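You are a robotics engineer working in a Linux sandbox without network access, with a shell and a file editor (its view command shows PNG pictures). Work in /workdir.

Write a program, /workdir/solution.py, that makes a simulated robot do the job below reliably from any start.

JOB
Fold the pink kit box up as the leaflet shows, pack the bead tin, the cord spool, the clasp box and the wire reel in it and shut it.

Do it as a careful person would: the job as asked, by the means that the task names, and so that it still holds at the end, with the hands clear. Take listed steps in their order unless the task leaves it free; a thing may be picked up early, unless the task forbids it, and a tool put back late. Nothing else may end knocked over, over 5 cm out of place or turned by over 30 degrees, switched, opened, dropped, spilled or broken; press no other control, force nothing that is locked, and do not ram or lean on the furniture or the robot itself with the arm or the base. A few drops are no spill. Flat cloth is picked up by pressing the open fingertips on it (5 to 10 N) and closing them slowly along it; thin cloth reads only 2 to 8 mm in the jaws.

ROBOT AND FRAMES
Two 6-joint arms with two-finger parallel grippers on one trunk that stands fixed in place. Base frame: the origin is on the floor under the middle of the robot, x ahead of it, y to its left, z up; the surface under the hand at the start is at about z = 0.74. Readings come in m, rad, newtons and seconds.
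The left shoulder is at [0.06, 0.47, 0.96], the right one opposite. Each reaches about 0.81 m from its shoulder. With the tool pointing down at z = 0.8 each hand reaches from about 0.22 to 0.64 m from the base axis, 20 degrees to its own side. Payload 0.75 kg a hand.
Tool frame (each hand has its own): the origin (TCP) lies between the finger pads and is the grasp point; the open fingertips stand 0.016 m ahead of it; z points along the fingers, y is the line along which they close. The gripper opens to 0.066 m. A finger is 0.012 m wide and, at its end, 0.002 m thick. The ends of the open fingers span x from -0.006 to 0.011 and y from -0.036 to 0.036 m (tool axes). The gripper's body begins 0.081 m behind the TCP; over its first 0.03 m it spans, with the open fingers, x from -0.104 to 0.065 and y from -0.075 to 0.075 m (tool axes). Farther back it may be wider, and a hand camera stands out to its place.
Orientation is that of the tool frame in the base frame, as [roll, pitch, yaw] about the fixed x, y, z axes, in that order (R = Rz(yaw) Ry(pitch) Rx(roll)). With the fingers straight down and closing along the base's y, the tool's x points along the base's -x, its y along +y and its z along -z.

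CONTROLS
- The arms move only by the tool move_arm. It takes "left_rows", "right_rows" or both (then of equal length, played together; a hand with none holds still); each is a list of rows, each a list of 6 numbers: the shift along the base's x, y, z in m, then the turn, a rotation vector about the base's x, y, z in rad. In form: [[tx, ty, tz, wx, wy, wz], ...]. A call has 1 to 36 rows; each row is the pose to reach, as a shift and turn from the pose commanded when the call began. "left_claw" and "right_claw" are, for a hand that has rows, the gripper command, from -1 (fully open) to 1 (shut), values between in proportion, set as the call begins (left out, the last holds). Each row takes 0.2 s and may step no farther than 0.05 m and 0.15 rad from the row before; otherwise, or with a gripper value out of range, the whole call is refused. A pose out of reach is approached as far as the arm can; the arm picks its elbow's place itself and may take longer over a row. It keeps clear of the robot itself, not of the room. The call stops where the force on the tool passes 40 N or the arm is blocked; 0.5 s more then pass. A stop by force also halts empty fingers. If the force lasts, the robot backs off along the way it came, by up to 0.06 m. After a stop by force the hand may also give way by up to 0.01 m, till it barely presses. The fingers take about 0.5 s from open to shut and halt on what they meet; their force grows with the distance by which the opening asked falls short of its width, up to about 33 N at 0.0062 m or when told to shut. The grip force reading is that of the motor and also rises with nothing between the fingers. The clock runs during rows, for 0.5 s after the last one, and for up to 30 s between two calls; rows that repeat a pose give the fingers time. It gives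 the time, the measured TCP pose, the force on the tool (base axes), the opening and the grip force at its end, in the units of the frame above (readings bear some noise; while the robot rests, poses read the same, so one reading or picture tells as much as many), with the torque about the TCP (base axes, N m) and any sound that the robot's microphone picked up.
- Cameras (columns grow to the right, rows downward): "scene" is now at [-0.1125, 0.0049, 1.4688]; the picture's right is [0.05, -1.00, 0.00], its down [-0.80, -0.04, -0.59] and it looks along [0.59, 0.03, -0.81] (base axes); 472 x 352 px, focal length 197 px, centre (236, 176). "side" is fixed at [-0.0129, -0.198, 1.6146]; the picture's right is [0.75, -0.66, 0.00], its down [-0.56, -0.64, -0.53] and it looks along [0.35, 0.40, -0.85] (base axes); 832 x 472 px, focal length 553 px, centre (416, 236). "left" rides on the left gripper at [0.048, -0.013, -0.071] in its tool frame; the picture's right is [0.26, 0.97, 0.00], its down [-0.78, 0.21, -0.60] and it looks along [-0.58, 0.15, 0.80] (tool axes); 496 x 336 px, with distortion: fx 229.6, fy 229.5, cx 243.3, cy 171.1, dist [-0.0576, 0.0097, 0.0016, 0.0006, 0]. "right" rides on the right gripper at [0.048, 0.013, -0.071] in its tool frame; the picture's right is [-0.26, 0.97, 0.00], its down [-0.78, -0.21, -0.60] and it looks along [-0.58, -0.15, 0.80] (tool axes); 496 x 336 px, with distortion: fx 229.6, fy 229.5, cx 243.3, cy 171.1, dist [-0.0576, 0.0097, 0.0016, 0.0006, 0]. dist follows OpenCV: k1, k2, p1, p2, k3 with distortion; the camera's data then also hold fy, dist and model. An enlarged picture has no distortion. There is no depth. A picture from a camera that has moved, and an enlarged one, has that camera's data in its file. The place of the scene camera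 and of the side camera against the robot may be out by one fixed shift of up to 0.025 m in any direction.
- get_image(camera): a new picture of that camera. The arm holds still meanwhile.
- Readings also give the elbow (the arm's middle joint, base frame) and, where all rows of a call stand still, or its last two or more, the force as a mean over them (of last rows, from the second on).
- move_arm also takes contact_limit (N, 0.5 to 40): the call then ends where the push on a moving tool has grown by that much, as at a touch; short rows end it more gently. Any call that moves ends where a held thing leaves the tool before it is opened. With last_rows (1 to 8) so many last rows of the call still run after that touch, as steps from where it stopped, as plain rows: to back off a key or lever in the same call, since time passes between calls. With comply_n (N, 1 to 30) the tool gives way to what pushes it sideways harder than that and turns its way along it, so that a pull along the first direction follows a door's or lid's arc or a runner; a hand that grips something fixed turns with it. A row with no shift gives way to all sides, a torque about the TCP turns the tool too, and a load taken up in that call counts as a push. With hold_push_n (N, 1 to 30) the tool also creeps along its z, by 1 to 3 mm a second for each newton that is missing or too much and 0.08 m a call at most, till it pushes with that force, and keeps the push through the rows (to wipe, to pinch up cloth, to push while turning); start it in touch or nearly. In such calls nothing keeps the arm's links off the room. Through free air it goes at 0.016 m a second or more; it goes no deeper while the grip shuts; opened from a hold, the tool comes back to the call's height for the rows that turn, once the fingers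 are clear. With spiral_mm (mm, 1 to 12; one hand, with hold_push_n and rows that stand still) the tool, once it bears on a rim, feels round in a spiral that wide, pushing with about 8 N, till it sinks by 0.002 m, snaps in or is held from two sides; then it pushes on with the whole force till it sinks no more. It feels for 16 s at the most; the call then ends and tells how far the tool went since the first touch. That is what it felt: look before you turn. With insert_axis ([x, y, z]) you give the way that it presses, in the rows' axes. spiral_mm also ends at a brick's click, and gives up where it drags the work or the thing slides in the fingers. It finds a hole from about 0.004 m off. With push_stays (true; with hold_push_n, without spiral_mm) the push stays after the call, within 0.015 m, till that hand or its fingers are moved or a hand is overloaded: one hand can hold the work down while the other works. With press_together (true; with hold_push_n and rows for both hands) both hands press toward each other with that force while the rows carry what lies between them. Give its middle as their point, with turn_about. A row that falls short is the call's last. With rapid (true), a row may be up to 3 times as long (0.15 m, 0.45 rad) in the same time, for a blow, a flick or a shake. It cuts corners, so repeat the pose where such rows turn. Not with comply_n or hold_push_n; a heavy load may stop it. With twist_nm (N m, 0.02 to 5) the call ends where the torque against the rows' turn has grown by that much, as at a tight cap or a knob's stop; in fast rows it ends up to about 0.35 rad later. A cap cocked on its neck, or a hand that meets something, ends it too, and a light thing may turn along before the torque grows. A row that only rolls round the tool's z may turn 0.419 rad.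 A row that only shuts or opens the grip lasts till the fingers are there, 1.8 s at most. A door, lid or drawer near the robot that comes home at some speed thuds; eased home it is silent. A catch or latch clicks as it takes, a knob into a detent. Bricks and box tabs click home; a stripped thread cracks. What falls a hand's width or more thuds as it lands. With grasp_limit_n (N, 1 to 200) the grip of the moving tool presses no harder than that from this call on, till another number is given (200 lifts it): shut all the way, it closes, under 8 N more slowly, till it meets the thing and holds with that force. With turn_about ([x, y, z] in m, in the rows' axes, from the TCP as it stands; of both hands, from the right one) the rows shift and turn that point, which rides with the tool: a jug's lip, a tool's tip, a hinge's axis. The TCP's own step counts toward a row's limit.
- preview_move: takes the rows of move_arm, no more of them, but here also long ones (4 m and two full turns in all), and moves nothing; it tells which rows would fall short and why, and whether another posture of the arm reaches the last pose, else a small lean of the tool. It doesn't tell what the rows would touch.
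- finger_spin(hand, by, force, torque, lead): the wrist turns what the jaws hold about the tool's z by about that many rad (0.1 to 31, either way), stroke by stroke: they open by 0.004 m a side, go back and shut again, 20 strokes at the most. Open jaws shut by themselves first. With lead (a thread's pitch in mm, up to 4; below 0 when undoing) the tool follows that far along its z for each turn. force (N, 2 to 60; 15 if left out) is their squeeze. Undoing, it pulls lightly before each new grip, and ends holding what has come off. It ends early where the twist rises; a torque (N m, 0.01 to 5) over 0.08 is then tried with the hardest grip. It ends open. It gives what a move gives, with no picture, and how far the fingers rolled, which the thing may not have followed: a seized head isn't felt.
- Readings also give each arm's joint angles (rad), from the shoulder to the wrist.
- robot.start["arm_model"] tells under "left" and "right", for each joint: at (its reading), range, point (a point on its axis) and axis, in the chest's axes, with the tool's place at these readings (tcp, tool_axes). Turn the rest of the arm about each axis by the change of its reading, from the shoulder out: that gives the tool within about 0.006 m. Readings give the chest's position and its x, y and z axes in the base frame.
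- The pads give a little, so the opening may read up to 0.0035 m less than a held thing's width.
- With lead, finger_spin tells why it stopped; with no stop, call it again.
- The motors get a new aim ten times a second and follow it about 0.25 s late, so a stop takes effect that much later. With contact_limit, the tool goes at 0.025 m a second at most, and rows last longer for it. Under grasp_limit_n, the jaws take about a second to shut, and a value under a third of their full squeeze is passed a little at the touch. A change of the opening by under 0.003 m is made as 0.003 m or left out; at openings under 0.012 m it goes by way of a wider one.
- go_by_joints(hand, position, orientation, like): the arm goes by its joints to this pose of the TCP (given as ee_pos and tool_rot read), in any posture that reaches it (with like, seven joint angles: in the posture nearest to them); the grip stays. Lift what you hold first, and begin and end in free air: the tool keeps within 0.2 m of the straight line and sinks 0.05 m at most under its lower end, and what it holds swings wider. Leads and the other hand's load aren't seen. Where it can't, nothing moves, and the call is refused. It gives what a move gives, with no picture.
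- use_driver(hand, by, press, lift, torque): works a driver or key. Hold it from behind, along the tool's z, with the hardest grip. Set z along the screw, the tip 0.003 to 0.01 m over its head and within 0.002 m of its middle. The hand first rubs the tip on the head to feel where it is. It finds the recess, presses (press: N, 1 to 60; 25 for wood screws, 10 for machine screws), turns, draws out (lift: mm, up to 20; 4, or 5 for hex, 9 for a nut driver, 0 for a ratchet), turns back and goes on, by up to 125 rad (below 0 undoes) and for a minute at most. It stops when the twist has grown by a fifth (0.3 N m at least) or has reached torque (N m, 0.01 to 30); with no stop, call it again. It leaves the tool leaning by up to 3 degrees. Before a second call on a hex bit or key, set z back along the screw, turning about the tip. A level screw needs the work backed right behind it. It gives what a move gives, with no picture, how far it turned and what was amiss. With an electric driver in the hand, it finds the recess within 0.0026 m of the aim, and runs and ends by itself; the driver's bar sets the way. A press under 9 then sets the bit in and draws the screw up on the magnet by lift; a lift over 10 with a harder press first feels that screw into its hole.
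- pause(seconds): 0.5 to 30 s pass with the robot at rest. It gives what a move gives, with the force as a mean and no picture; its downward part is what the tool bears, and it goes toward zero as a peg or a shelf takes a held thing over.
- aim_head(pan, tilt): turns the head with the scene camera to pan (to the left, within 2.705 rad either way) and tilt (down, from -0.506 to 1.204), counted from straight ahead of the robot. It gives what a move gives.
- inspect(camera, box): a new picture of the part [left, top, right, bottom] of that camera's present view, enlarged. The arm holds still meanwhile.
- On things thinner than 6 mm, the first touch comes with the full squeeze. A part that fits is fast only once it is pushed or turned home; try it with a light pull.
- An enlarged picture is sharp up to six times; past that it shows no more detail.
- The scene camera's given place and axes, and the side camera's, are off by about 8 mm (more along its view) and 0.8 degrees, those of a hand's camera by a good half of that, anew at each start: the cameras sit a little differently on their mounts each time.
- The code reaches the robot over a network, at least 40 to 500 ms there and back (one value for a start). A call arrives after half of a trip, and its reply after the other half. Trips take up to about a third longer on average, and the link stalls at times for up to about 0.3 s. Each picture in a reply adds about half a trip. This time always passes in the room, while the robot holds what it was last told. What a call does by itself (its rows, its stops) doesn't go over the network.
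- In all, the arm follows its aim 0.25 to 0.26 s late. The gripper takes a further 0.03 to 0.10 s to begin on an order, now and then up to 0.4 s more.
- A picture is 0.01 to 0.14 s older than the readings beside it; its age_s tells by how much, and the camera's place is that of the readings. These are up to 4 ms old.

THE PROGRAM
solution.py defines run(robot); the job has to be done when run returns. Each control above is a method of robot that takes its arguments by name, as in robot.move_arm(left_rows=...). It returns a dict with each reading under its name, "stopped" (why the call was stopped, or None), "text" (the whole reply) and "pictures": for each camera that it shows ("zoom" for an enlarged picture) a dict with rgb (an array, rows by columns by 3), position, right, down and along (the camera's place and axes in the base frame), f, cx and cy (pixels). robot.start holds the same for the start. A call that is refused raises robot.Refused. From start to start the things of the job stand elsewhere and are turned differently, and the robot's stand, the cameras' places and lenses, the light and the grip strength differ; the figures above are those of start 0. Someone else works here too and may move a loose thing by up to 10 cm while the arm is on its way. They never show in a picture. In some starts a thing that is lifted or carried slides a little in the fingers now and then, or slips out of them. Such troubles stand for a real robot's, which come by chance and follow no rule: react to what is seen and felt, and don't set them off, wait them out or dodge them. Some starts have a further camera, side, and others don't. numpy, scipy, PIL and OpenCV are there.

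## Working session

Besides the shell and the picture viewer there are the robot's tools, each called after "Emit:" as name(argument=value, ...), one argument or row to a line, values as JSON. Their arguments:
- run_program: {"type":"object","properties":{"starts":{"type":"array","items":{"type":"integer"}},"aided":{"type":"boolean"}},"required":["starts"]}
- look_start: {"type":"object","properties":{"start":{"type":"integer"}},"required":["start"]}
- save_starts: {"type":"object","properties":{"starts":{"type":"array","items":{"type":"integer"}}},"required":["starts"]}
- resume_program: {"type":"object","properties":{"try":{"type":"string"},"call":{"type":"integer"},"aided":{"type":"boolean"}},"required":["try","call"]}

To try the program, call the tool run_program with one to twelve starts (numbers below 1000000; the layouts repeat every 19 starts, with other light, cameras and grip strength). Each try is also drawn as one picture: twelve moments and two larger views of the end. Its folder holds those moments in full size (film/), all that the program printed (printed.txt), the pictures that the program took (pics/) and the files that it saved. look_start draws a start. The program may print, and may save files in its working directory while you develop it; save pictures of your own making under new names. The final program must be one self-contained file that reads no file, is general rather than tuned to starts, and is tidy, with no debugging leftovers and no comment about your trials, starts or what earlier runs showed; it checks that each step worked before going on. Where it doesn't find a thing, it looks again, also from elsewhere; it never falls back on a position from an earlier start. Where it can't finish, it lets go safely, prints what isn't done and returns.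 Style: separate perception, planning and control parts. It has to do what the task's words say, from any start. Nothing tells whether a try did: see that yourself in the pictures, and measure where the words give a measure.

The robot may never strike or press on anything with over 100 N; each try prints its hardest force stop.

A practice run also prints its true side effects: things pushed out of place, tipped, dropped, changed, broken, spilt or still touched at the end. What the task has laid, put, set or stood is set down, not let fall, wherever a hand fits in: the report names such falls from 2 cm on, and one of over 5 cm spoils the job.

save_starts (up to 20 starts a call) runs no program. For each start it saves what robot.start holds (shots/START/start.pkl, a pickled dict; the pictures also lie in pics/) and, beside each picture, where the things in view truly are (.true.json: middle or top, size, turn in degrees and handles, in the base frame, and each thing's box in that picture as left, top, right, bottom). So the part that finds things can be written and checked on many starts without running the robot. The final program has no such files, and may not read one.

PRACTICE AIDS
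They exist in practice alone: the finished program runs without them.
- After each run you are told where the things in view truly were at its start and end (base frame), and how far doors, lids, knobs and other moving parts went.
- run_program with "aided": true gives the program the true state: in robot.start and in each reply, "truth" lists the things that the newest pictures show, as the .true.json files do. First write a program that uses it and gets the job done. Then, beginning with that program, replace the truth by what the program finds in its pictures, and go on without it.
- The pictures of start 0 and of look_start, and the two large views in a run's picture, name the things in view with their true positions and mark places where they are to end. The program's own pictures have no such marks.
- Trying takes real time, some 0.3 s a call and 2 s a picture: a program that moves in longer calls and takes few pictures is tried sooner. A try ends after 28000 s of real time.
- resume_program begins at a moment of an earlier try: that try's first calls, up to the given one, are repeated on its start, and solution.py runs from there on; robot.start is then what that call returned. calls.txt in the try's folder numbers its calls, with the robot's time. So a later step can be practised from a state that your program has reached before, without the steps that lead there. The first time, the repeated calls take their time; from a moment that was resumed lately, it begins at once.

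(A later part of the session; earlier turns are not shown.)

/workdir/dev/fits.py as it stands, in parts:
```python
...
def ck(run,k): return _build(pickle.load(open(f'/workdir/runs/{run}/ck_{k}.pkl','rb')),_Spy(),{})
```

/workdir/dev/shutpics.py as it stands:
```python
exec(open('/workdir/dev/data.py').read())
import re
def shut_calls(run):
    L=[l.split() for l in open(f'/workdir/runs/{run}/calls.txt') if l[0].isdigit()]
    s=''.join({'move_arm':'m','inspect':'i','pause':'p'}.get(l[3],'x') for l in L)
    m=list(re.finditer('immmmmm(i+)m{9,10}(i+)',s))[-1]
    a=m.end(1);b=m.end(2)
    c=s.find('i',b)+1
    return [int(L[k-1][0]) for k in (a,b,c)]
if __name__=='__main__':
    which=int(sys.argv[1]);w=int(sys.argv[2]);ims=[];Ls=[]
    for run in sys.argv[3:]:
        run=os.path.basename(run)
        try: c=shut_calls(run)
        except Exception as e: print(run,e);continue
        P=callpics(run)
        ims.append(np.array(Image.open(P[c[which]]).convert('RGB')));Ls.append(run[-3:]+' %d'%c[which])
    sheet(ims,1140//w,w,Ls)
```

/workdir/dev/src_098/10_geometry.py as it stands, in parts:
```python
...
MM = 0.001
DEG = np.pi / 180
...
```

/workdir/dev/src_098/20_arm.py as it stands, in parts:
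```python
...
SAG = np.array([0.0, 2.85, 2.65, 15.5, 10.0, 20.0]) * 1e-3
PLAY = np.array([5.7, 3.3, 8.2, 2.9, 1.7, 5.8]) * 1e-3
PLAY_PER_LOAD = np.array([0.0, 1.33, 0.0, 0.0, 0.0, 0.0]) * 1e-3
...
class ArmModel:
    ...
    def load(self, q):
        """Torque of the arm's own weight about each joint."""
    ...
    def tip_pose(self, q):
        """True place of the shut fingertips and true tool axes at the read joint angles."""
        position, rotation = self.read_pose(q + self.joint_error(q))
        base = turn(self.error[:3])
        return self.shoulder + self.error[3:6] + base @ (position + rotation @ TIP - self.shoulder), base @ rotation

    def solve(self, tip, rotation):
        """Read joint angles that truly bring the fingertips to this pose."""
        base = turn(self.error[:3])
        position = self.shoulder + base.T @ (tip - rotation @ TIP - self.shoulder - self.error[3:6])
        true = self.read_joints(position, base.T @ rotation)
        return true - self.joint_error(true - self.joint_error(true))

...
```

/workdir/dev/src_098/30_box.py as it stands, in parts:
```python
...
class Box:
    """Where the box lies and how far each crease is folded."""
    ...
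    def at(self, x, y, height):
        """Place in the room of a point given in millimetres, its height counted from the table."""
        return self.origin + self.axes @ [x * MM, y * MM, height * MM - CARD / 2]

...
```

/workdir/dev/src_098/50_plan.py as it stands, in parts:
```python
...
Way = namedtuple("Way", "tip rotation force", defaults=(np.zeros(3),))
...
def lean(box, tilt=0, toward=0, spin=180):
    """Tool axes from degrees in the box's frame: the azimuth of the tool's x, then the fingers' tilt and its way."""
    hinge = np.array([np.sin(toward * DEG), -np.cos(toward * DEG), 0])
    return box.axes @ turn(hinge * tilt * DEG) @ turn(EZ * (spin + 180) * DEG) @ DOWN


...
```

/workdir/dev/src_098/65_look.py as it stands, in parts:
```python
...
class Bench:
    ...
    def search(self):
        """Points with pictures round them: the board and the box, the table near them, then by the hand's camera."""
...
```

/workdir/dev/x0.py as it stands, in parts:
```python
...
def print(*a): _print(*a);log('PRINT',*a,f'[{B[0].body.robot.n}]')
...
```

View /workdir/dev/m.png

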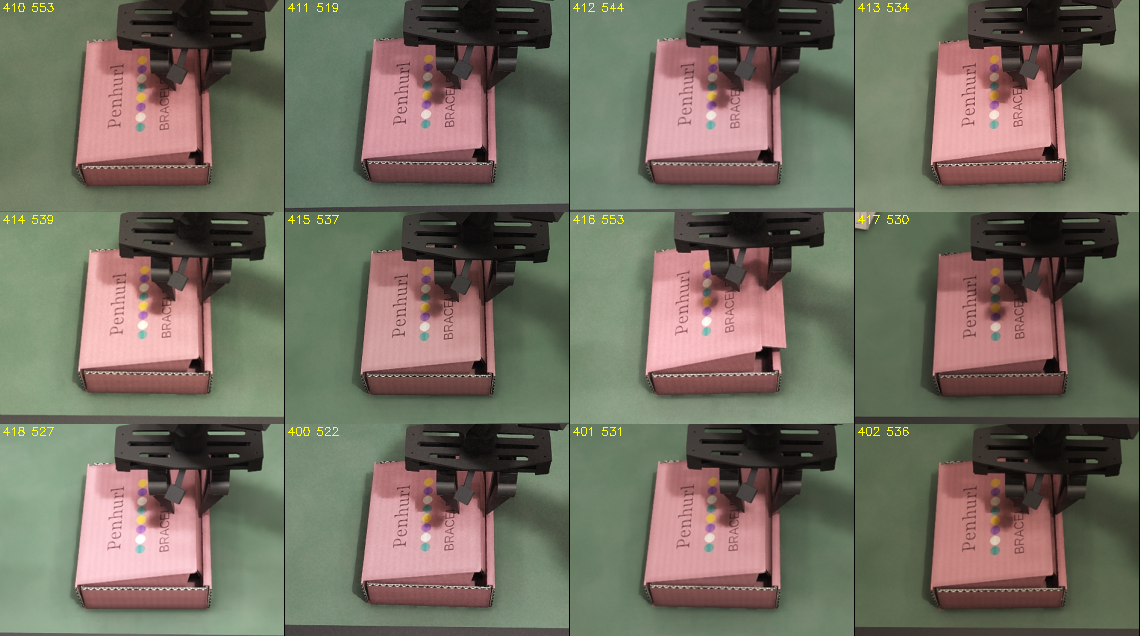

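```bash
cd /workdir; python3 dev/shutpics.py 1 285 runs/098_start41[0-8] runs/092_start40[0-2]; cat dev/devkit.py dev/x0.py dev/calrep.py dev/b.sh dev/lg.sh
```

```text
import pickle,base64,zlib,traceback,time
np.set_printoptions(precision=1,suppress=True,linewidth=170)
_F=open('out.txt','w')
def log(*a,_p=print): _p(*a,file=_F,flush=True)
class Spy:
    def __init__(s,r,n=0): s.r=r;s.n=n;s.start=r.start;s.Refused=r.Refused;s.truth={};s.t=0
    def __getattr__(s,k):
        f=getattr(s.r,k)
        def g(**kw):
            s.n+=1;r=f(**kw);s.t=r.get('t',s.t);s.last=r
            if k in('inspect','get_image'): s.truth={t['name'].replace('pink kit box ',''):t for t in r.get('truth',[])}
            else:
                for l in r['text'].split('\n'):
                    if not l.startswith(('t:','left_','right_','chest','head','left joints','right joints','stops so far')): log('   >>',s.n,l)
            return r
        return g
    def state(s):
        b=s.truth.get('pink kit box',{})
        if not b: return f"[{s.n} t{s.t:.0f}]"
        return f"[{s.n} t{s.t:.0f}] "+' '.join(f"{''.join(w[0] for w in k.split())}={v['now']:.0f}" for k,v in sorted(s.truth.items()) if 'now' in v and abs(v['now'])>0.9)+f" tilt {b.get('tilt')}"
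def _plain(o):
    if type(o).__module__ in('builtins','numpy') or isinstance(o,np.generic):
        if isinstance(o,dict): return {k:_plain(v) for k,v in o.items()}
        if type(o) in(list,tuple): return type(o)(_plain(v) for v in o)
        return o
    if isinstance(o,Spy): return {'__spy__':o.n}
    if isinstance(o,tuple): return {'__nt__':type(o).__name__,'v':[_plain(v) for v in o]}
    return {'__cls__':type(o).__name__,'id':id(o),'d':_plain(o.__dict__)}
def _build(o,spy,memo):
    if isinstance(o,dict):
        if '__spy__' in o: spy.n=o['__spy__'];return spy
        if '__nt__' in o: return globals()[o['__nt__']](*[_build(v,spy,memo) for v in o['v']])
        if '__cls__' in o:
            if o['id'] not in memo:
                x=memo[o['id']]=object.__new__(globals()[o['__cls__']]);x.__dict__.update(_build(o['d'],spy,memo))
            return memo[o['id']]
        return {k:_build(v,spy,memo) for k,v in o.items()}
    if type(o) in(list,tuple): return type(o)(_build(v,spy,memo) for v in o)
    return o
def checkpoint(name,obj,spy):
    pickle.dump(_plain(obj),open(f'ck_{name}.pkl','wb'));log('CHECKPOINT',name,'call',spy.n)
def restore(spy): return _build(pickle.loads(zlib.decompress(base64.b64decode(STATE))),spy,{})
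def run(robot):
    try: main(Spy(robot))
    except Exception: log(traceback.format_exc());print('EXC')
def verbose(pics=False,q=False):
    f=Body.play
    def play(self,aims,o):
        try: return f(self,aims,o)
        finally:
            R=self.robot;b=B[0].box
            T=[f"{s[0]} {b.local(self.arms[s].pose.tip)} e{(self.arms[s].pose.tip-self.arms[s].target.tip)@b.axes/MM} g{self.arms[s].gap/MM:.0f} F{(np.array(R.last[s+'_ft_force'])@b.axes).round()}"+(f" q{np.round(R.last[s+'_joint angles'],1).tolist()}" if q else '') for s in aims]
            n=R.n
            if pics: self.look(np.vstack(box_solids(b)));T.append(R.state())
            log(' .',n,where().split('<')[0],*T)
    Body.play=play
def true_pose(T):
    K=[k for k in T if k in PANELS and PANELS[k].parent=='floor']
    if len(K)<2: return None
    A,B=np.array([PANELS[k].pivot[:2] for k in K]),np.array([T[k]['pivot'][:2] for k in K])
    a,b=A-A.mean(0),B-B.mean(0);yaw=np.arctan2((a[:,0]*b[:,1]-a[:,1]*b[:,0]).sum(),(a*b).sum())
    return Box(*(B.mean(0)-turn(EZ*yaw)[:2,:2]@A.mean(0)),yaw)
def mine(bench,p):
    t,m=bench.gauge;return m.at(*t.local(np.array(p,float)))
def _wrap(owner,name,after,failed=None):
    f=getattr(owner,name) if isinstance(owner,type) else globals()[name]
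    def g(*a,**k):
        r=f(*a,**k)
        try: after(r,*a)
        except Exception as e: log('   (log error)',name,repr(e))
        return r
    setattr(owner,name,g) if isinstance(owner,type) else globals().__setitem__(name,g)
B=[];TRIES=[]
def short(k): return ''.join(w[0] for w in k.split())
def _blank(r,self):
    R=self.body.robot
    if R.truth:
        self.body.look();t=true_pose(R.truth)
        if t: self.gauge=(t,self.box);DECK[0]=self.box.x-t.x
    log('blank',round(self.box.x/MM,1),round(self.box.y/MM,1),round(self.box.yaw/DEG,1),R.state(),'spot',self.spot(0,0)/MM)
_wrap(Bench,'see_blank',_blank)
def _fit(r,view,guess,creases):
    R=B[0].body.robot;b=r[0];t=true_pose(R.truth);e=''
    if t and hasattr(B[0],'gauge'): g,m=B[0].gauge;e=f"err {(b.origin-mine(B[0],t.origin))[:2]/MM} {(b.yaw-t.yaw+g.yaw-m.yaw)/DEG:.1f}"
    log(f"box {b.x/MM:.0f} {b.y/MM:.0f} {b.yaw/DEG:.1f} agree {r[1]:.2f}",*[f"{short(n)}:{b.angles[n]/DEG:.0f}" for n in creases],e,R.state())
    pickle.dump(dict(n=R.n,axes=view.axes,position=view.position,guess=_plain(Box(guess.x,guess.y,guess.yaw,guess.angles)),creases=creases,truth=R.truth),open(f'fit_{R.n:03d}.pkl','wb'))
_wrap(None,'fit_box',_fit)
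_wrap(None,'ear_angle',lambda r,v,b,ear:log('ear',short(ear),round(r/DEG)))
_wrap(None,'calibrate_arm',lambda n,model,mount,shots:log('cal',model.side,n,len(shots),model.error/ERROR_SPREAD))
def _board(r,*a):
    t=B[0].body.robot.truth.get('goods board',{})
    log('board',r[0].xy/MM,round(r[0].yaw/DEG),f'agree {r[1]:.2f}',t.get('centre'),t.get('yaw'),f'[{B[0].body.robot.n}]')
_wrap(None,'fit_board',_board)
_wrap(Bench,'see_goods',lambda r,s:log('goods',*[(s.box.local(np.append(g.xy,g.foot)).round(),round(g.yaw/DEG)) for n,g in sorted(s.goods.items())],f'[{s.body.robot.n}]'))
_wrap(Bench,'see_good_below',lambda r,s,n:log('below',n,s.box.local(np.append(s.goods[n].xy,0)).round()[:2],round(float(LAST[-1]),2)))
_wrap(Body,'grip',lambda r,s,side,gap,*a:gap or log('grip',side,round(r/MM,1),f'[{s.robot.n}]'))
_wrap(Body,'press',lambda r,s,ways,f:log('press',*[f"{h} z{(s.arms[h].pose.tip[2]-TABLE)/MM:.1f}" for h in ways]))
LAST=[];_wrap(None,'best_match',lambda r,*a:LAST.append(r[1]))
_print=print
def print(*a): _print(*a);log('PRINT',*a,f'[{B[0].body.robot.n}]')
def save(name,bench):
    keep=bench.shots,bench.random,bench.body.scene.rgb
    bench.shots={k:[] for k in SIDES};bench.random=None;bench.body.scene.rgb=np.zeros(keep[2].shape,np.uint8);bench.body.heard=''
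    checkpoint(name,bench,bench.body.robot);bench.shots,bench.random,bench.body.scene.rgb=keep
def work(robot,first=0,last=99):
    if first: bench=restore(robot);bench.random=np.random.default_rng(1)
    else: bench=Bench(Body(robot))
    B.append(bench)
    for k,step in list(enumerate(steps(bench)))[first:last]:
        if k>=7: save(k,bench)
        log('=====',k,step.what,f'[{robot.n} t{robot.t:.0f}]')
        if TRIES: step=step._replace(tries=TRIES[0])
        if not carry_out(bench.body,step): print('NOT DONE',step.what);return
    print('DONE')
exec(open('/workdir/dev/fits.py').read())
import re,time
def shots_of(run):
    P=callpics(run);L=open(f'/workdir/runs/{run}/out.txt').read()
    blanks=[(int(m[4]),Box(float(m[1])*MM,float(m[2])*MM,float(m[3])*DEG)) for m in re.finditer(r'blank (\S+) (\S+) (\S+) \[(\d+)',L)]
    sc=ck(run,7).body.scene
    out={s:[] for s in SIDES};lo=0
    for n,box in blanks:
        z=[k for k in P if k<=n and 'zoom' in P[k]][-2:]
        def V(k):
            v=load(P[k]);v.axes,v.position=sc.axes,sc.position;return v
        box=place_blank([np.vstack(x) for x in zip(*(card_rim(V(k)) for k in z))],sc,box) or box
        for s in SIDES:
            g=[load(P[k]) for k in P if lo<k<n and P[k].endswith(s+'.png')]
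            if g: out[s].append([Shot(v,card_rim(v),box) for v in g])
        lo=n
    return out
def replay(run):
    b=ck(run,7);S=shots_of(run);T=[]
    for s in SIDES:
        m=b.body.arms[s].model;old=m.error.copy();m.error=m.error*0;sh=[];t=time.time()
        for g in S[s]:
            sh+=g;T.append(f'{calibrate_arm(m,b.body.mount(s),sh)}/{len(sh)}')
        q=m.solve(b.box.at(0,0,0),DOWN);a=m.tip_pose(q)[0];m.error=old
        T.append(f'd{np.linalg.norm(a-m.tip_pose(q)[0])/MM:.1f} {time.time()-t:.0f}s |')
    print(run,*T,flush=True)
if __name__=='__main__':
    for r in sys.argv[1:]: replay(r)
#!/bin/bash
cd /workdir; python3 dev/build.py dev/clear.py dev/x0.py dev/x.py "$@"
#!/bin/bash
# lg.sh RUN FIRST LAST : compact log of steps
awk -v a=$2 -v b=$3 '/^=====/{k=$2} k>=a && k<=b' /workdir/runs/$1/out.txt | grep -v "cube deck\|CHECKPOINT" | sed -E 's/ (fw=(89|90)|iw=99|wt=80|[lr]s=89|[lr]fe=(89|90)|[lr]be=8.|tilt 0)//g; s/ t[0-9]+\]/]/; s/agree //; s/ +/ /g' | cut -c1-${4:-130}
```

View /workdir/dev/m.png

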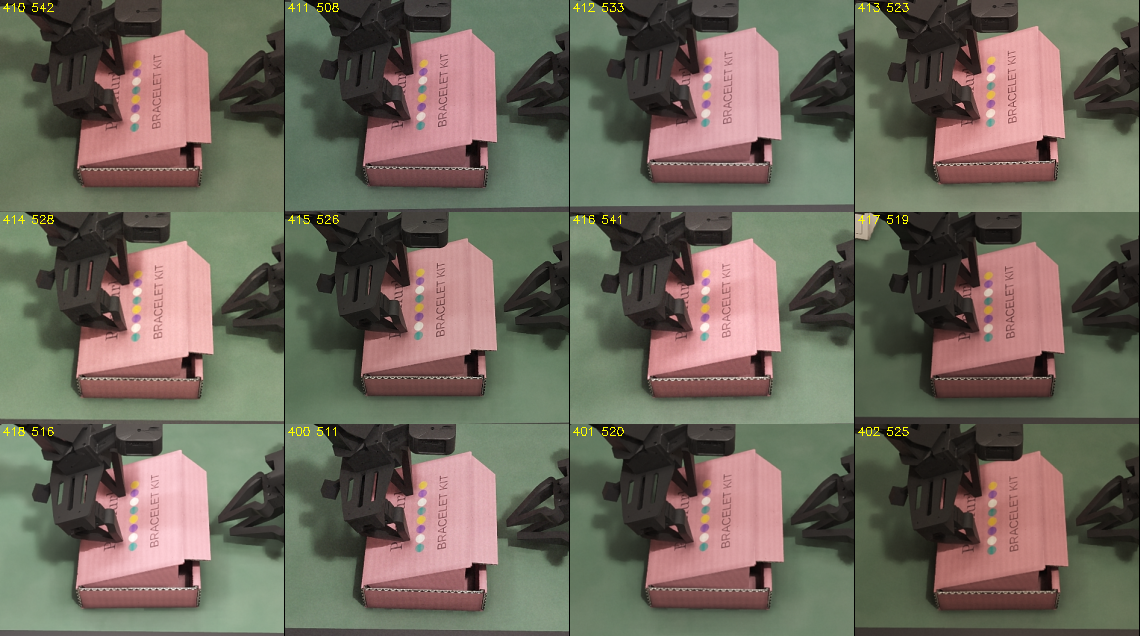

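```bash
cd /workdir; ls runs/098_start416; diff dev/src_092/60_control.py dev/src/60_control.py; grep -n -B6 -A8 "left the tool" runs/097_start406/out.txt | cut -c1-260
```

```text
calls.txt
film
film.png
pics
printed.txt
solution.py
3c3
< MOST_ROWS = 36
---
> MOST_ROWS, ROWS_LATE = 36, 2
72a73
>         self.commands_known = True
90,91c91,94
<         """Plays paths of one way point a row, together; gaps gives openings of the fingers."""
<         aims = {side: self.arms[side].aims(path) for side, path in paths.items()}
---
>         """Plays paths of one way point a row, together; gaps gives openings of the fingers.
> 
>         Card that gives way between the fingers may stop a call; unless a thing is being carried, the paths go on.
>         """
96,100c99,101
<         for _ in range(20):
<             aims = short_steps({side: arm.commanded for side, arm in self.arms.items()}, aims)
<             played = self.play({side: poses[:MOST_ROWS] for side, poses in aims.items()}, options, carrying)
<             aims = {side: poses[played:] for side, poses in aims.items()}
<             if not any(aims.values()):
---
>         for _ in range(4):
>             why, share = self.play({side: self.arms[side].aims(path) for side, path in paths.items()}, options)
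>             if not why:
102,125c103,106
<         raise Failed("a move did not come to its end")
< 
<     def play(self, aims, options, carrying):
<         """One call of move_arm; tells how many rows were played. Card that gives in the jaws may end it early."""
<         rows = {}
<         for side, poses in aims.items():
<             position, rotation = self.arms[side].commanded
<             rows[side + "_rows"] = [np.r_[p - position, turn_vector(r @ rotation.T)].tolist() for p, r in poses]
<         reply = self.robot.move_arm(**rows, **options)
<         self.take(reply)
<         why = reply["stopped"] or ("out of reach" if "out of reach" in reply["text"] else "")
<         if not why:
<             for side, poses in aims.items():
<                 self.arms[side].commanded = poses[-1]
<             return MOST_ROWS
<         # A stop sets the commands of both arms to their readings, which takes a resting arm's push away.
<         for side in self.arms if reply["stopped"] else aims:
<             self.arms[side].commanded = self.arms[side].read
<         if "left the tool" in why and not carrying:
<             for side in self.arms.keys() - aims.keys():
<                 rest = self.arms[side].target
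<                 self.follow({side: [rest._replace(force=rest.force * share) for share in (0.4, 0.7, 1)]}, carrying=True)
<             return int(re.search(r"row (\d+)", why + " row 1")[1]) - 1
<         for side in aims:
---
>             if carrying or "left the tool" not in why:
>                 break
>             paths = self.remainder(paths, share)
>         for side in paths:
128a110,138
>     def play(self, aims, options):
>         """Commands lists of poses; tells why they were cut short, if they were, and what share of them was played."""
>         aims = short_steps({side: arm.commanded for side, arm in self.arms.items()}, aims)
>         count = max(map(len, aims.values()))
>         for first in range(0, count, MOST_ROWS):
>             rows = {}
>             for side, poses in aims.items():
>                 (position, rotation), part = self.arms[side].commanded, poses[first:first + MOST_ROWS]
>                 rows[side + "_rows"] = [np.r_[p - position, turn_vector(r @ rotation.T)].tolist() for p, r in part]
>                 self.arms[side].commanded = part[-1]
>             reply = self.robot.move_arm(**rows, **options)
>             self.take(reply)
>             if reply["stopped"] or "out of reach" in reply["text"]:
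>                 why, self.commands_known = reply["stopped"] or "out of reach", False
>                 for side in self.arms if reply["stopped"] else aims:
>                     self.arms[side].commanded = self.arms[side].read
>                 return why, (first + int(re.search(r"row (\d+)", why + " row 1")[1])) / count
>         return None, 1
> 
>     def remainder(self, paths, share):
>         """What is left of paths after a stop. That sets both arms' commands to where they are, and ends their push."""
>         reached, rest = max(0, round(share * max(map(len, paths.values()))) - ROWS_LATE), {}
>         for side, arm in self.arms.items():
>             path = paths.get(side, [arm.target])
>             here, *ahead = path[min(reached, len(path) - 1):]
>             arm.commanded, arm.target = arm.model.read_pose(arm.drive(here)[0]), arm.pose
>             rest[side] = [here._replace(force=here.force * part) for part in (0.4, 0.7, 1)] + ahead
>         return rest
> 
225a236
>         self.commands_known = True
24- . 559 tuck_flap r [-68.7  -0.6  94.4] e[-1.  -0.6 -0. ] g31 F[-4.  4.  2.]
25- . 560 tuck_flap l [24.2  1.1 89.7] e[ 0.5 -0.3 -0.3] g66 F[ 1. -0. -4.]
26- . 561 tuck_flap l [87.1  0.9 35.3] e[ 0.1  0.9 -0.7] g66 F[3. 3. 3.]
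27- . 562 tuck_flap l [79.   0.9 35. ] e[ 1.   0.9 -1. ] g66 F[4. 4. 1.]
28- . 563 tuck_flap l [79.5  0.8 34.2] e[ 1.5  0.8 -1.8] g66 F[ 6.  2. -1.] r [-44.5  -0.1  89. ] e[-0.7 -0.1  0.5] g31 F[-7.  2.  4.]
29- . 564 tuck_flap l [77.   2.  35.5] e[-1.   2.  -0.5] g66 F[ 6.  3. -0.] r [-45.2   0.9  64.9] e[1.8 0.9 3.4] g31 F[-3. -1.  3.]
30:   >> 565 stopped in row 7 (right hand): the held thing left the tool; the commanded pose is now the measured one
31- . 565 tuck_flap l [79.4  0.3 34.3] e[ 1.4  0.3 -1.7] g66 F[ 1. -1.  0.] r [-49.   -0.3  72.1] e[ 2.6 -0.3 -0.4] g31 F[ 4. -2.  0.]
32- . 566 tuck_flap l [77.8 -1.7 37.3] e[-0.2 -1.7  1.3] g66 F[ 1.  2. -3.] r [-45.1  -1.4  86.3] e[ 6.5 -1.4 13.8] g31 F[-7.  4.  0.]
33- . 567 tuck_flap l [106.9  -5.3  42.2] e[-1.1 -5.3  6.2] g66 F[-3. -3. -2.]
34- . 568 park l [269.9  76.4 205.8] e[-1.4 -4.5  5.8] g66 F[-3. -4. -0.]
35-box 359 5 89.8 agree 0.86 l:80 err [1.2 1.9] -0.1 [569 t1075] bw=86 fw=89 iw=98 llw=89 ls=89 l=82 lf=92 rlw=92 rs=89 wt=81 tilt 0
36- . 570 press_lid r [-46.2  -2.4  74.5] e[ 5.8 -2.4 14.5] g31 F[-6.  3.  1.]
37- . 571 press r [-46.1  -2.5  74.5] e[ 5.9 -2.5 14.5] g31 F[-6.  3.  1.]
38- . 572 press r [-46.2  -2.9  65.3] e[ 5.8 -2.9 15.3] g30 F[-1. -1.  3.]
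```

```bash
cd /workdir; grep -h "left the tool" runs/*/out.txt | cut -c1-330 | sed -E 's/^ +>> [0-9]+ //' | sort | uniq -c | sort -rn | head -20; grep -l "left the tool" runs/*/out.txt | tr '\n' ' '
```

```text
      3 stopped in row 2 (right hand): the held thing left the tool; the commanded pose is now the measured one
      2 stopped in row 7 (right hand): the held thing left the tool; the commanded pose is now the measured one
      2 stopped in row 6 (right hand): the held thing left the tool; the commanded pose is now the measured one
      2 stopped in row 6 (left hand): the held thing left the tool; the commanded pose is now the measured one
      1 <run_path>.Failed: a move was cut short: stopped in row 6 (right hand): the held thing left the tool; the commanded pose is now the measured one
      1 <run_path>.Failed: a move was cut short: stopped in row 2 (right hand): the held thing left the tool; the commanded pose is now the measured one
```

```bash
cd /workdir; for r in 095_start406 096_start406; do grep -B1 -A7 "left the tool" runs/$r/out.txt | cut -c1-200; done; for r in 079_start10 079_start16 086_start303; do grep -B2 -A3 "left the tool" runs/$r/out.txt | cut -c1-90; done; cat dev/src/20_arm.py
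```

```text
box 359 8 89.4 agree 0.89 l:71 lf:39 err [0.6 1.8] -0.0 [626 t1146] bw=90 fw=90 iw=98 lbe=90 lfe=90 llw=92 l=71 lf=45 rfe=90 wt=81 tilt 0
   >> 634 stopped in row 6 (right hand): the held thing left the tool; the commanded pose is now the measured one
box 359 6 89.9 agree 0.86 l:80 err [1.4 1.9] -0.2 [638 t1169] fw=89 iw=98 lfe=90 llw=91 l=82 lf=92 rfe=90 rlw=91 rs=89 wt=81 tilt 0
press right z59.3
box 359 4 89.8 agree 0.92 bw:85 l:93 lf:90 err [ 1.1 -0.2] -0.2 [647 t1187] bw=87 lbe=89 llw=91 ls=89 l=90 lf=89 rbe=89 rlw=91 rs=89 tilt 0
PRINT shut the lid True [647]
box 359 4 89.8 agree 0.92 err [ 1.1 -0.2] -0.2 [648 t1187] bw=87 lbe=89 llw=91 ls=89 l=90 lf=89 rbe=89 rlw=91 rs=89 tilt 0
board [ 413.3 -407.6] -6 agree 0.93 [0.401, -0.38, 0.745] -6.0 [649]
board [ 413.3 -407.6] -6 agree 0.93 [0.401, -0.38, 0.745] -6.0 [651]
box 361 7 89.4 agree 0.89 l:69 lf:39 err [0.8 1. ] -0.0 [557 t1051] bw=90 fw=90 iw=98 lbe=90 llw=89 l=70 lf=45 rbe=90 rlw=92 wt=81 tilt 0
   >> 565 stopped in row 7 (right hand): the held thing left the tool; the commanded pose is now the measured one
box 360 4 89.4 agree 0.86 l:80 err [1. 2.] 0.2 [569 t1075] bw=86 fw=89 iw=98 llw=89 ls=89 l=82 lf=92 rlw=92 rs=89 wt=81 tilt 0
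press right z57.1
box 360 2 89.0 agree 0.93 bw:84 l:93 lf:90 err [ 1.3 -0.4] -0.3 [578 t1093] bw=87 lbe=89 llw=89 ls=89 l=90 lf=89 rbe=89 rlw=92 rs=89 tilt 0
PRINT shut the lid True [578]
press left z4.9
box 373 -16 -3.4 agree 0.90 fw:52 ls:85 rs:87 err [0.5 0.2] -0.4 [313 t739] fw=50 iw=1 lbe
   >> 320 stopped in row 2 (right hand): the held thing left the tool; the commanded pose 
grip right 18.0 [323]
box 376 -8 -2.4 agree 0.90 fw:87 err [0.4 0.8] 0.1 [333 t792] fw=90 iw=102 lbe=86 lfe=90 l
CHECKPOINT 13 call 333
grip left 34.9 [133]
   !! clearance 0 left cube deck-20 call 134 lift_by_ear<get_under<fold_side<work
   >> 134 stopped in row 6 (left hand): the held thing left the tool; the commanded pose i
PRINT Trouble trying to fold the right side up: the box slipped [137]
box 414 -10 -0.9 agree 0.81 rs:2 err [0.9 0.4] -0.0 [144 t288]  tilt 0
box 414 -10 -0.9 agree 0.81 err [ 1.2 -0.2] -0.2 [146 t291]  tilt 0
press left z5.6
box 400 -19 -3.0 agree 0.88 fw:51 ls:85 rs:86 err [ 2.  -0.3] -0.4 [326 t632] fw=50 iw=1 l
   >> 333 stopped in row 2 (right hand): the held thing left the tool; the commanded pose 
grip right 18.4 [336]
grip right 17.8 [340]
   >> 341 heard: click, click
# ======================================================================== the arm's model

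UPPER_ARM, UPPER_ARM_BEND, FOREARM, HAND = 0.30585, 0.196, 0.30, 0.1997
TIP = np.array([0.003, 0.0, 0.0165])
WRIST_TO_TOOL = np.array([[0, 0, 1.0], [0, 1, 0], [-1, 0, 0]])
STIFFNESS = np.array([80.0, 380.0, 380.0, 65.0, 120.0, 11.0])
SAG = np.array([0.0, 2.85, 2.65, 15.5, 10.0, 20.0]) * 1e-3
PLAY = np.array([5.7, 3.3, 8.2, 2.9, 1.7, 5.8]) * 1e-3
PLAY_PER_LOAD = np.array([0.0, 1.33, 0.0, 0.0, 0.0, 0.0]) * 1e-3
USUAL_JOINTS = np.array([0.0, 0.6, 1.3, 0.0, 1.0, 0.0])

# How far an arm may differ from its readings: the turn and shift of its base and of its camera,
# and for each joint an offset, a flex under load and an error of scale.
ERROR_SPREAD = np.concatenate([[0.005, 0.005, 0.015], [0.02, 0.02, 0.005], [0.012] * 3, [0.004] * 3,
                               [0.02, 0.02, 0.02, 0.04, 0.04, 0.02],
                               [1e-4, 0.002, 0.004, 0.005, 0.005, 1e-4], [0.008] * 3 + [0.002] * 3])


class ArmModel:
    """Kinematics of one arm, as its readings have them and as the cameras show them to be."""

    def __init__(self, side, shoulder):
        self.side = side
        self.shoulder = np.asarray(shoulder, float)
        self.error = np.zeros(len(ERROR_SPREAD))

    def chain(self, q):
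        """A point on each joint's axis, the axes, and the TCP's place and orientation."""
        waist = turn(EZ * q[0])
        lean = q[1] + UPPER_ARM_BEND
        elbow = self.shoulder + waist @ [UPPER_ARM * np.sin(lean), 0, UPPER_ARM * np.cos(lean)]
        forearm = waist @ turn(EY * (q[1] + q[2] - np.pi / 2)) @ turn(EX * q[3])
        wrist = elbow + FOREARM * forearm[:, 0]
        hand = forearm @ turn(EY * q[4]) @ turn(EX * q[5])
        points = np.array([self.shoulder, self.shoulder, elbow, wrist, wrist, wrist])
        axes = np.array([EZ, waist[:, 1], waist[:, 1], forearm[:, 0], forearm[:, 1], hand[:, 0]])
        return points, axes, wrist + HAND * hand[:, 0], hand @ WRIST_TO_TOOL

    def read_pose(self, q):
        return self.chain(q)[2:]

    def read_joints(self, position, rotation):
        """Joint angles of a read TCP pose; beyond reach the arm comes out straight."""
        wrist = position - HAND * rotation[:, 2] - self.shoulder
        span = min(np.linalg.norm(wrist), UPPER_ARM + FOREARM - 1e-6)
        waist = np.arctan2(wrist[1], wrist[0])
        at_shoulder = np.arccos((UPPER_ARM ** 2 + span ** 2 - FOREARM ** 2) / (2 * UPPER_ARM * span))
        at_elbow = np.arccos((UPPER_ARM ** 2 + FOREARM ** 2 - span ** 2) / (2 * UPPER_ARM * FOREARM))
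        shoulder = np.arctan2(np.hypot(*wrist[:2]), wrist[2]) - at_shoulder - UPPER_ARM_BEND
        elbow = np.pi - at_elbow + UPPER_ARM_BEND
        m = (turn(EZ * waist) @ turn(EY * (shoulder + elbow - np.pi / 2))).T @ rotation @ WRIST_TO_TOOL.T
        return np.array([waist, shoulder, elbow, np.arctan2(m[1, 0], -m[2, 0]),
                         np.arccos(np.clip(m[0, 0], -1, 1)), np.arctan2(m[0, 1], m[0, 2])])

    def load(self, q):
        """Torque of the arm's own weight about each joint."""
        points, axes, _, rotation = self.chain(q)
        shoulder, elbow, wrist = points[1:4]
        torque = np.zeros(6)
        for joints, mass, centre in ((2, 0.8, shoulder + 0.68 * (elbow - shoulder)),
                                     (3, 0.74, elbow + 0.6 * (wrist - elbow)),
                                     (6, 0.75, wrist + rotation @ [-0.01, 0, 0.085])):
            lever = centre - points[:joints]
            torque[:joints] += 9.81 * mass * (lever[:, 0] * axes[:joints, 1] - lever[:, 1] * axes[:joints, 0])
        return torque

    def tip_jacobian(self, q):
        points, axes, position, rotation = self.chain(q)
        return np.cross(axes, position + rotation @ TIP - points).T

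    def joint_error(self, q):
        usual = USUAL_JOINTS - [0.8 * SIDES[self.side], 0, 0, 0, 0, 0]
        return self.error[12:18] + self.error[18:24] * self.load(q) + self.error[24:30] * (q - usual)

    def tip_pose(self, q):
        """True place of the shut fingertips and true tool axes at the read joint angles."""
        position, rotation = self.read_pose(q + self.joint_error(q))
        base = turn(self.error[:3])
        return self.shoulder + self.error[3:6] + base @ (position + rotation @ TIP - self.shoulder), base @ rotation

    def solve(self, tip, rotation):
        """Read joint angles that truly bring the fingertips to this pose."""
        base = turn(self.error[:3])
        position = self.shoulder + base.T @ (tip - rotation @ TIP - self.shoulder - self.error[3:6])
        true = self.read_joints(position, base.T @ rotation)
        return true - self.joint_error(true - self.joint_error(true))

    def camera_pose(self, q, mount):
        """True axes and place of the hand's camera; mount holds the given ones in the tool frame."""
        tip, rotation = self.tip_pose(q)
        return rotation @ mount[0] @ turn(self.error[6:9]), tip + rotation @ (mount[1] + self.error[9:12] - TIP)


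def finger_points(gap, fingers):
    """Points on the fingers' edges, in tool axes from the shut tip; fingers holds their signs along y."""
    back, across, out = np.meshgrid(np.arange(0, 50.0), np.linspace(0, 1, 5), [0, 1], indexing="ij")
    x = (across - 1) * (5.5 + 0.364 * back) + across * (5.5 + 0.213 * back)
    y = gap / MM / 2 + np.where(out, 1.8 + 0.456 * back, 0.105 * back)
    return MM * np.vstack([np.column_stack([x.ravel(), sign * y.ravel(), -back.ravel()]) for sign in fingers])
```

```bash
cd /workdir; cat dev/fits.py; cat > /tmp/a.py <<'E'
exec(open('/workdir/dev/fits.py').read())
np.set_printoptions(precision=1,suppress=True)
b=ck('096_start406',18);box=Box(.361,.007,89.4*DEG)
for s,w in (('left',Way(box.at(79.4,.3,34.3),lean(box,35,180,0))),('right',Way(box.at(-49,0,72),lean(box,3,0,90)))):
    m=b.body.arms[s].model;q=m.solve(*w[:2]);load=m.load(q)
    print(s,(m.tip_pose(q-SAG*load)[0]-w.tip)@box.axes/MM)
    for j in range(6): print('  play',j,(m.tip_pose(q+np.eye(6)[j]*(PLAY+PLAY_PER_LOAD*abs(load)))[0]-w.tip)@box.axes/MM)
E
python3 /tmp/a.py
```

```text
exec(open('/workdir/dev/data.py').read())
_P={}
def fit_rec(run,n):
    d=pickle.load(open(f'/workdir/runs/{run}/fit_{n:03d}.pkl','rb'))
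    if run not in _P: _P[run]=callpics(run)
    v=load(_P[run][n]);v.axes,v.position=d['axes'],d['position'];g=d['guess']['d']
    return v,Box(g['x'],g['y'],g['yaw'],g['angles']),d['creases'],d['truth']
_s=open('/workdir/dev/devkit.py').read();exec(_s[_s.index('def _build'):_s.index('def checkpoint')])
class _Spy: pass
def ck(run,k): return _build(pickle.load(open(f'/workdir/runs/{run}/ck_{k}.pkl','rb')),_Spy(),{})
left [-4.2 -4.4 10. ]
  play 0 [ 1.6 -2.1 -0. ]
  play 1 [ 1.5  1.8 -5.3]
  play 2 [ 2.3  2.7 -2.1]
  play 3 [ 0.2  0.1 -0.2]
  play 4 [-0.1  0.3  0.1]
  play 5 [-0. -0.  0.]
right [ 5.3 -3.7 15.3]
  play 0 [1.6 2.6 0. ]
  play 1 [-1.8  1.3 -7.7]
  play 2 [-2.3  1.5 -2.3]
  play 3 [0.3 0.5 0. ]
  play 4 [-0.3  0.2 -0. ]
  play 5 [ 0. -0.  0.]
```

```bash
cd /workdir; cat > /tmp/b.py <<'E'
import re,glob
for f in sorted(glob.glob('runs/0[789]*/out.txt')):
    T=open(f).read();o=[]
    for l in T.split('\n'):
        m=re.search(r'([lr]lw):(\d+).*\1=(\d+)',l)
        if m and int(m[3])>30: o.append(f'{m[1]} {m[2]}/{m[3]}')
    if o: print(f[5:-8],*o,sep='  ')
E
python3 /tmp/b.py; cat dev/src/70_job.py; grep -n pause runs/098_start419/calls.txt | tr '\n' ';'
```

```text
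093_start406  rlw 87/89
095_start406  rlw 83/85  llw 71/71  llw 86/84
096_start406  rlw 83/85  rlw 91/93
# ======================================================================== the job: making room

# Places as the robot has them: of the goods board while it is out of the way, and of the box, with its yaw in degrees.
BOARD_ASIDE = (0.40, -0.39)
MIDDLE, NEAR = (0.384, 0.0, 0), (0.315, 0.0, 0)
FRONT_PLACE, FLAP_PLACE = (0.402, 0.0, 0), (0.32, 0.05, -25)
TRAY_PLACES = {"right": MIDDLE, "left": (0.384, -0.045, 0)}
WING_PLACES = {"right": NEAR, "left": (0.325, -0.09, 15)}
PACKING_PLACE, SHUTTING_PLACE = (0.35, -0.03, 0), (0.34, 0.03, 90)


def get_bearings(bench):
    """Finds the flat box and, by its known shape, the true pose of the scene camera; then what else is there."""
    body = bench.body
    for side in SIDES:
        body.unwind(side)
    for pan, tilt in ((0.0, 0.95), (0.15, 1.05), (-0.15, 0.85)):
        body.aim_head(pan, tilt)
        box = find_blank(body.scene)
        sighting = box and sight_blank(bench.blank_rim(box), body.scene.axes, body.scene.position, box)
        if sighting and sighting.good:
            break
    else:
        raise Failed("the flat box was not found")
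    body.scene.axes, body.scene.position = box.axes @ sighting.axes, box.origin + box.axes @ sighting.position
    bench.box, bench.board = box, None
    bench.see_board()
    bench.others = other_things(body.scene, box, bench.board)


def calibrate(bench, side, count):
    """Measures an arm's errors with its own camera over the flat box."""
    body, model = bench.body, bench.body.arms[side].model
    box, shots = bench.box, []
    for way in survey_poses(model, box, bench.others, count, bench.random):
        body.go(side, way, way, gap=OPEN)
        view = body.survey(side)
        shots.append(Shot(view, card_rim(view), box))
    body.park(side, at=AWAY)
    bench.see_blank()
    require(box.distance(bench.box) < 2 * MM, "the box has moved")
    bench.shots[side] += shots
    require(shots and calibrate_arm(model, body.mount(side), bench.shots[side]) >= count - 1,
            "too few pictures agree")


def slide_board(bench, goal, tolerance):
    """Pushes the goods board by its edge with the right hand's open fingers, just clear of the table."""
    body, arm = bench.body, bench.body.arms["right"]
    for _ in range(6):
        bench.see_board()
        board = bench.board
        if (np.abs(goal - board.xy) < tolerance).all():
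            return
        start, end = board_push(arm.model, board, goal)
        body.hover("right", start, OPEN)
        bench.see_board()
        require(np.linalg.norm(bench.board.xy - board.xy) < 0.008, "the goods board has moved")
        bench.board_home = bench.board_home or board
        body.press({"right": start}, 5)
        lift = (np.clip(arm.pose.tip[2] - TABLE, -3 * MM, 3 * MM) + 5 * MM) * EZ
        body.go("right", arm.pose, shifted(start, lift + 0.004 * EZ), shifted(start, lift), step=0.004)
        body.go("right", shifted(end, lift), shifted(end, lift + 0.008 * unit(start.tip - end.tip)), step=0.009)
        body.park("right", at=AWAY)
        bench.board = board._replace(xy=board.xy + (end.tip - start.tip)[:2])
    raise Failed("the goods board did not slide")


def push_board_aside(bench):
    slide_board(bench, bench.spot(*BOARD_ASIDE), (0.05, 0.025))


def drag_blank(bench, goal):
    """Slides the flat box under both hands, or under the nearer one where the other does not reach."""
    body, box = bench.body, bench.box
    starts, ends = ({side: reaching(body.arms[side].model, place.at(30, 110 * sign, 3), least=10)
                     for side, sign in SIDES.items()} for place in (box, goal))
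    if not all(starts.values()) or bench.angle("left side", "right side") > 10:
        side = "left" if box.y > goal.y else "right"
        starts, ends = ({side: reaching(body.arms[side].model, place.at(0, 0, 3))} for place in (box, goal))
        require(starts[side], "the box is out of reach")
    for side, way in starts.items():
        body.hover(side, way, SHUT)
    bench.check_box()
    bench.box = goal
    body.drag(starts, ends, 11)


def slide_tray(bench, place, tolerance=0.025):
    """Brings the open box to a place, by a side wall if one stands."""
    for _ in range(6):
        goal = bench.box_at(*place)
        if bench.box.distance(goal) < tolerance:
            return
        standing = [side for side in SIDES if bench.angle(side + " side") > 60]
        if standing:
            side = max(standing, key=lambda side: SIDES[side] * (bench.box.y - goal.y))
            set_down(bench.body, side, lift_by_side(bench, side, -42, 12 * MM, place))
        else:
            drag_blank(bench, goal)
        bench.body.park(at=AWAY)
        bench.see_box()
    raise Failed("the box did not slide")


def centre_blank(bench):
    bench.see_blank()
    slide_tray(bench, MIDDLE, 0.02)
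    bench.see_blank()


154:154 313.0 s pause;193:193 392.2 s pause;211:211 433.8 s pause;219:219 461.2 s pause;249:249 522.1 s pause;256:256 549.3 s pause;283:283 604.1 s pause;293:293 629.0 s pause;340:340 726.2 s pause;369:369 783.0 s pause;398:398 847.3 s pause;436:436 929.1 s pause;
```

```bash
cd /workdir; cat > /tmp/b.py <<'E'
import re,glob
for f in sorted(glob.glob('runs/0[789]*/out.txt')):
    T=open(f).read();o=[]
    for k in (15,16,17):
        m=re.search(r'===== %d.*?(===== %d|$)'%(k-1,k),T,re.S)
        if m:
            L=[l for l in m[0].split('\n') if l.startswith('box')]
            if L: o.append(' '.join(re.findall(r'[lr]lw[:=]\d+',L[-1])))
    m=re.search(r'===== 18.*',T,re.S)
    if m:
        L=[l for l in m[0].split('\n') if l.startswith('box')]
        o+=[' '.join(re.findall(r'[lr]lw[:=]\d+',l)) for l in L[1:2]]
    if o: print(f[5:-8],*o,sep=' | ')
E
python3 /tmp/b.py; sed -n 398,420p runs/098_start419/calls.txt | tr '\n' ';';  sed -n 436,450p runs/098_start419/calls.txt | tr '\n' ';'
```

```text
074_start18 | llw:87 | rlw:89 | rlw=89 | 
075_start15 | rlw:87 | llw:87 | rlw=87 | 
075_start18 | rlw:88 | llw:87 | rlw=89 | 
075_start4 | rlw:89 | llw:87 | rlw=90 | 
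079_start10 | rlw:88 | llw:87 | rlw=90 | 
079_start108 | rlw:89 | llw:87 | llw=90 rlw=89 | 
079_start12 | rlw:84 | llw:87 | rlw=85 | 
079_start128 | rlw:88 | llw:91 | rlw=89 | 
079_start17 | rlw:86 | llw:87 | llw=90 rlw=88 | 
079_start2 | rlw:86 | llw:87 | rlw=87 | 
079_start5 | rlw:89 | llw:87 | rlw=89 | 
079_start9 | rlw:87 | llw:87 | rlw=90 | 
086_start118 | rlw:89 | llw:87 | rlw=89
086_start212 | rlw:92 | llw:87 | rlw=92 | 
086_start303 | rlw:85 | llw:87 | rlw=88 | 
086_start304 | rlw:88 | llw:89 | rlw=89 | 
086_start305 | rlw:88 | llw:91 | rlw=89 | 
086_start308 | rlw:90 | llw:87 | rlw=91 | 
086_start312 | rlw:87 | llw:87 | rlw=87 | 
086_start315 | rlw:89 | llw:87 | rlw=90 | 
088_start118 | 
097_start406 | llw=89
398 847.3 s pause;399 850.1 s move_arm;400 851.5 s move_arm;401 852.8 s move_arm;402 854.6 s move_arm;403 862.7 s move_arm;404 864.0 s move_arm;405 864.3 s inspect;406 869.1 s move_arm;407 869.4 s inspect;408 871.6 s move_arm;409 874.0 s move_arm;410 877.6 s move_arm;411 878.8 s move_arm;412 880.7 s move_arm;413 882.3 s move_arm;414 886.5 s move_arm;415 886.8 s inspect;416 891.1 s move_arm;417 891.4 s inspect;418 893.4 s move_arm;419 895.9 s move_arm;420 898.1 s move_arm;436 929.1 s pause;437 932.6 s move_arm;438 936.9 s move_arm;439 938.7 s move_arm;440 943.5 s move_arm;441 943.8 s inspect;442 944.3 s inspect;443 946.5 s move_arm;444 946.7 s inspect;445 947.2 s inspect;446 950.2 s move_arm;447 950.5 s get_image;448 952.2 s move_arm;449 954.0 s move_arm;450 956.8 s move_arm;
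```

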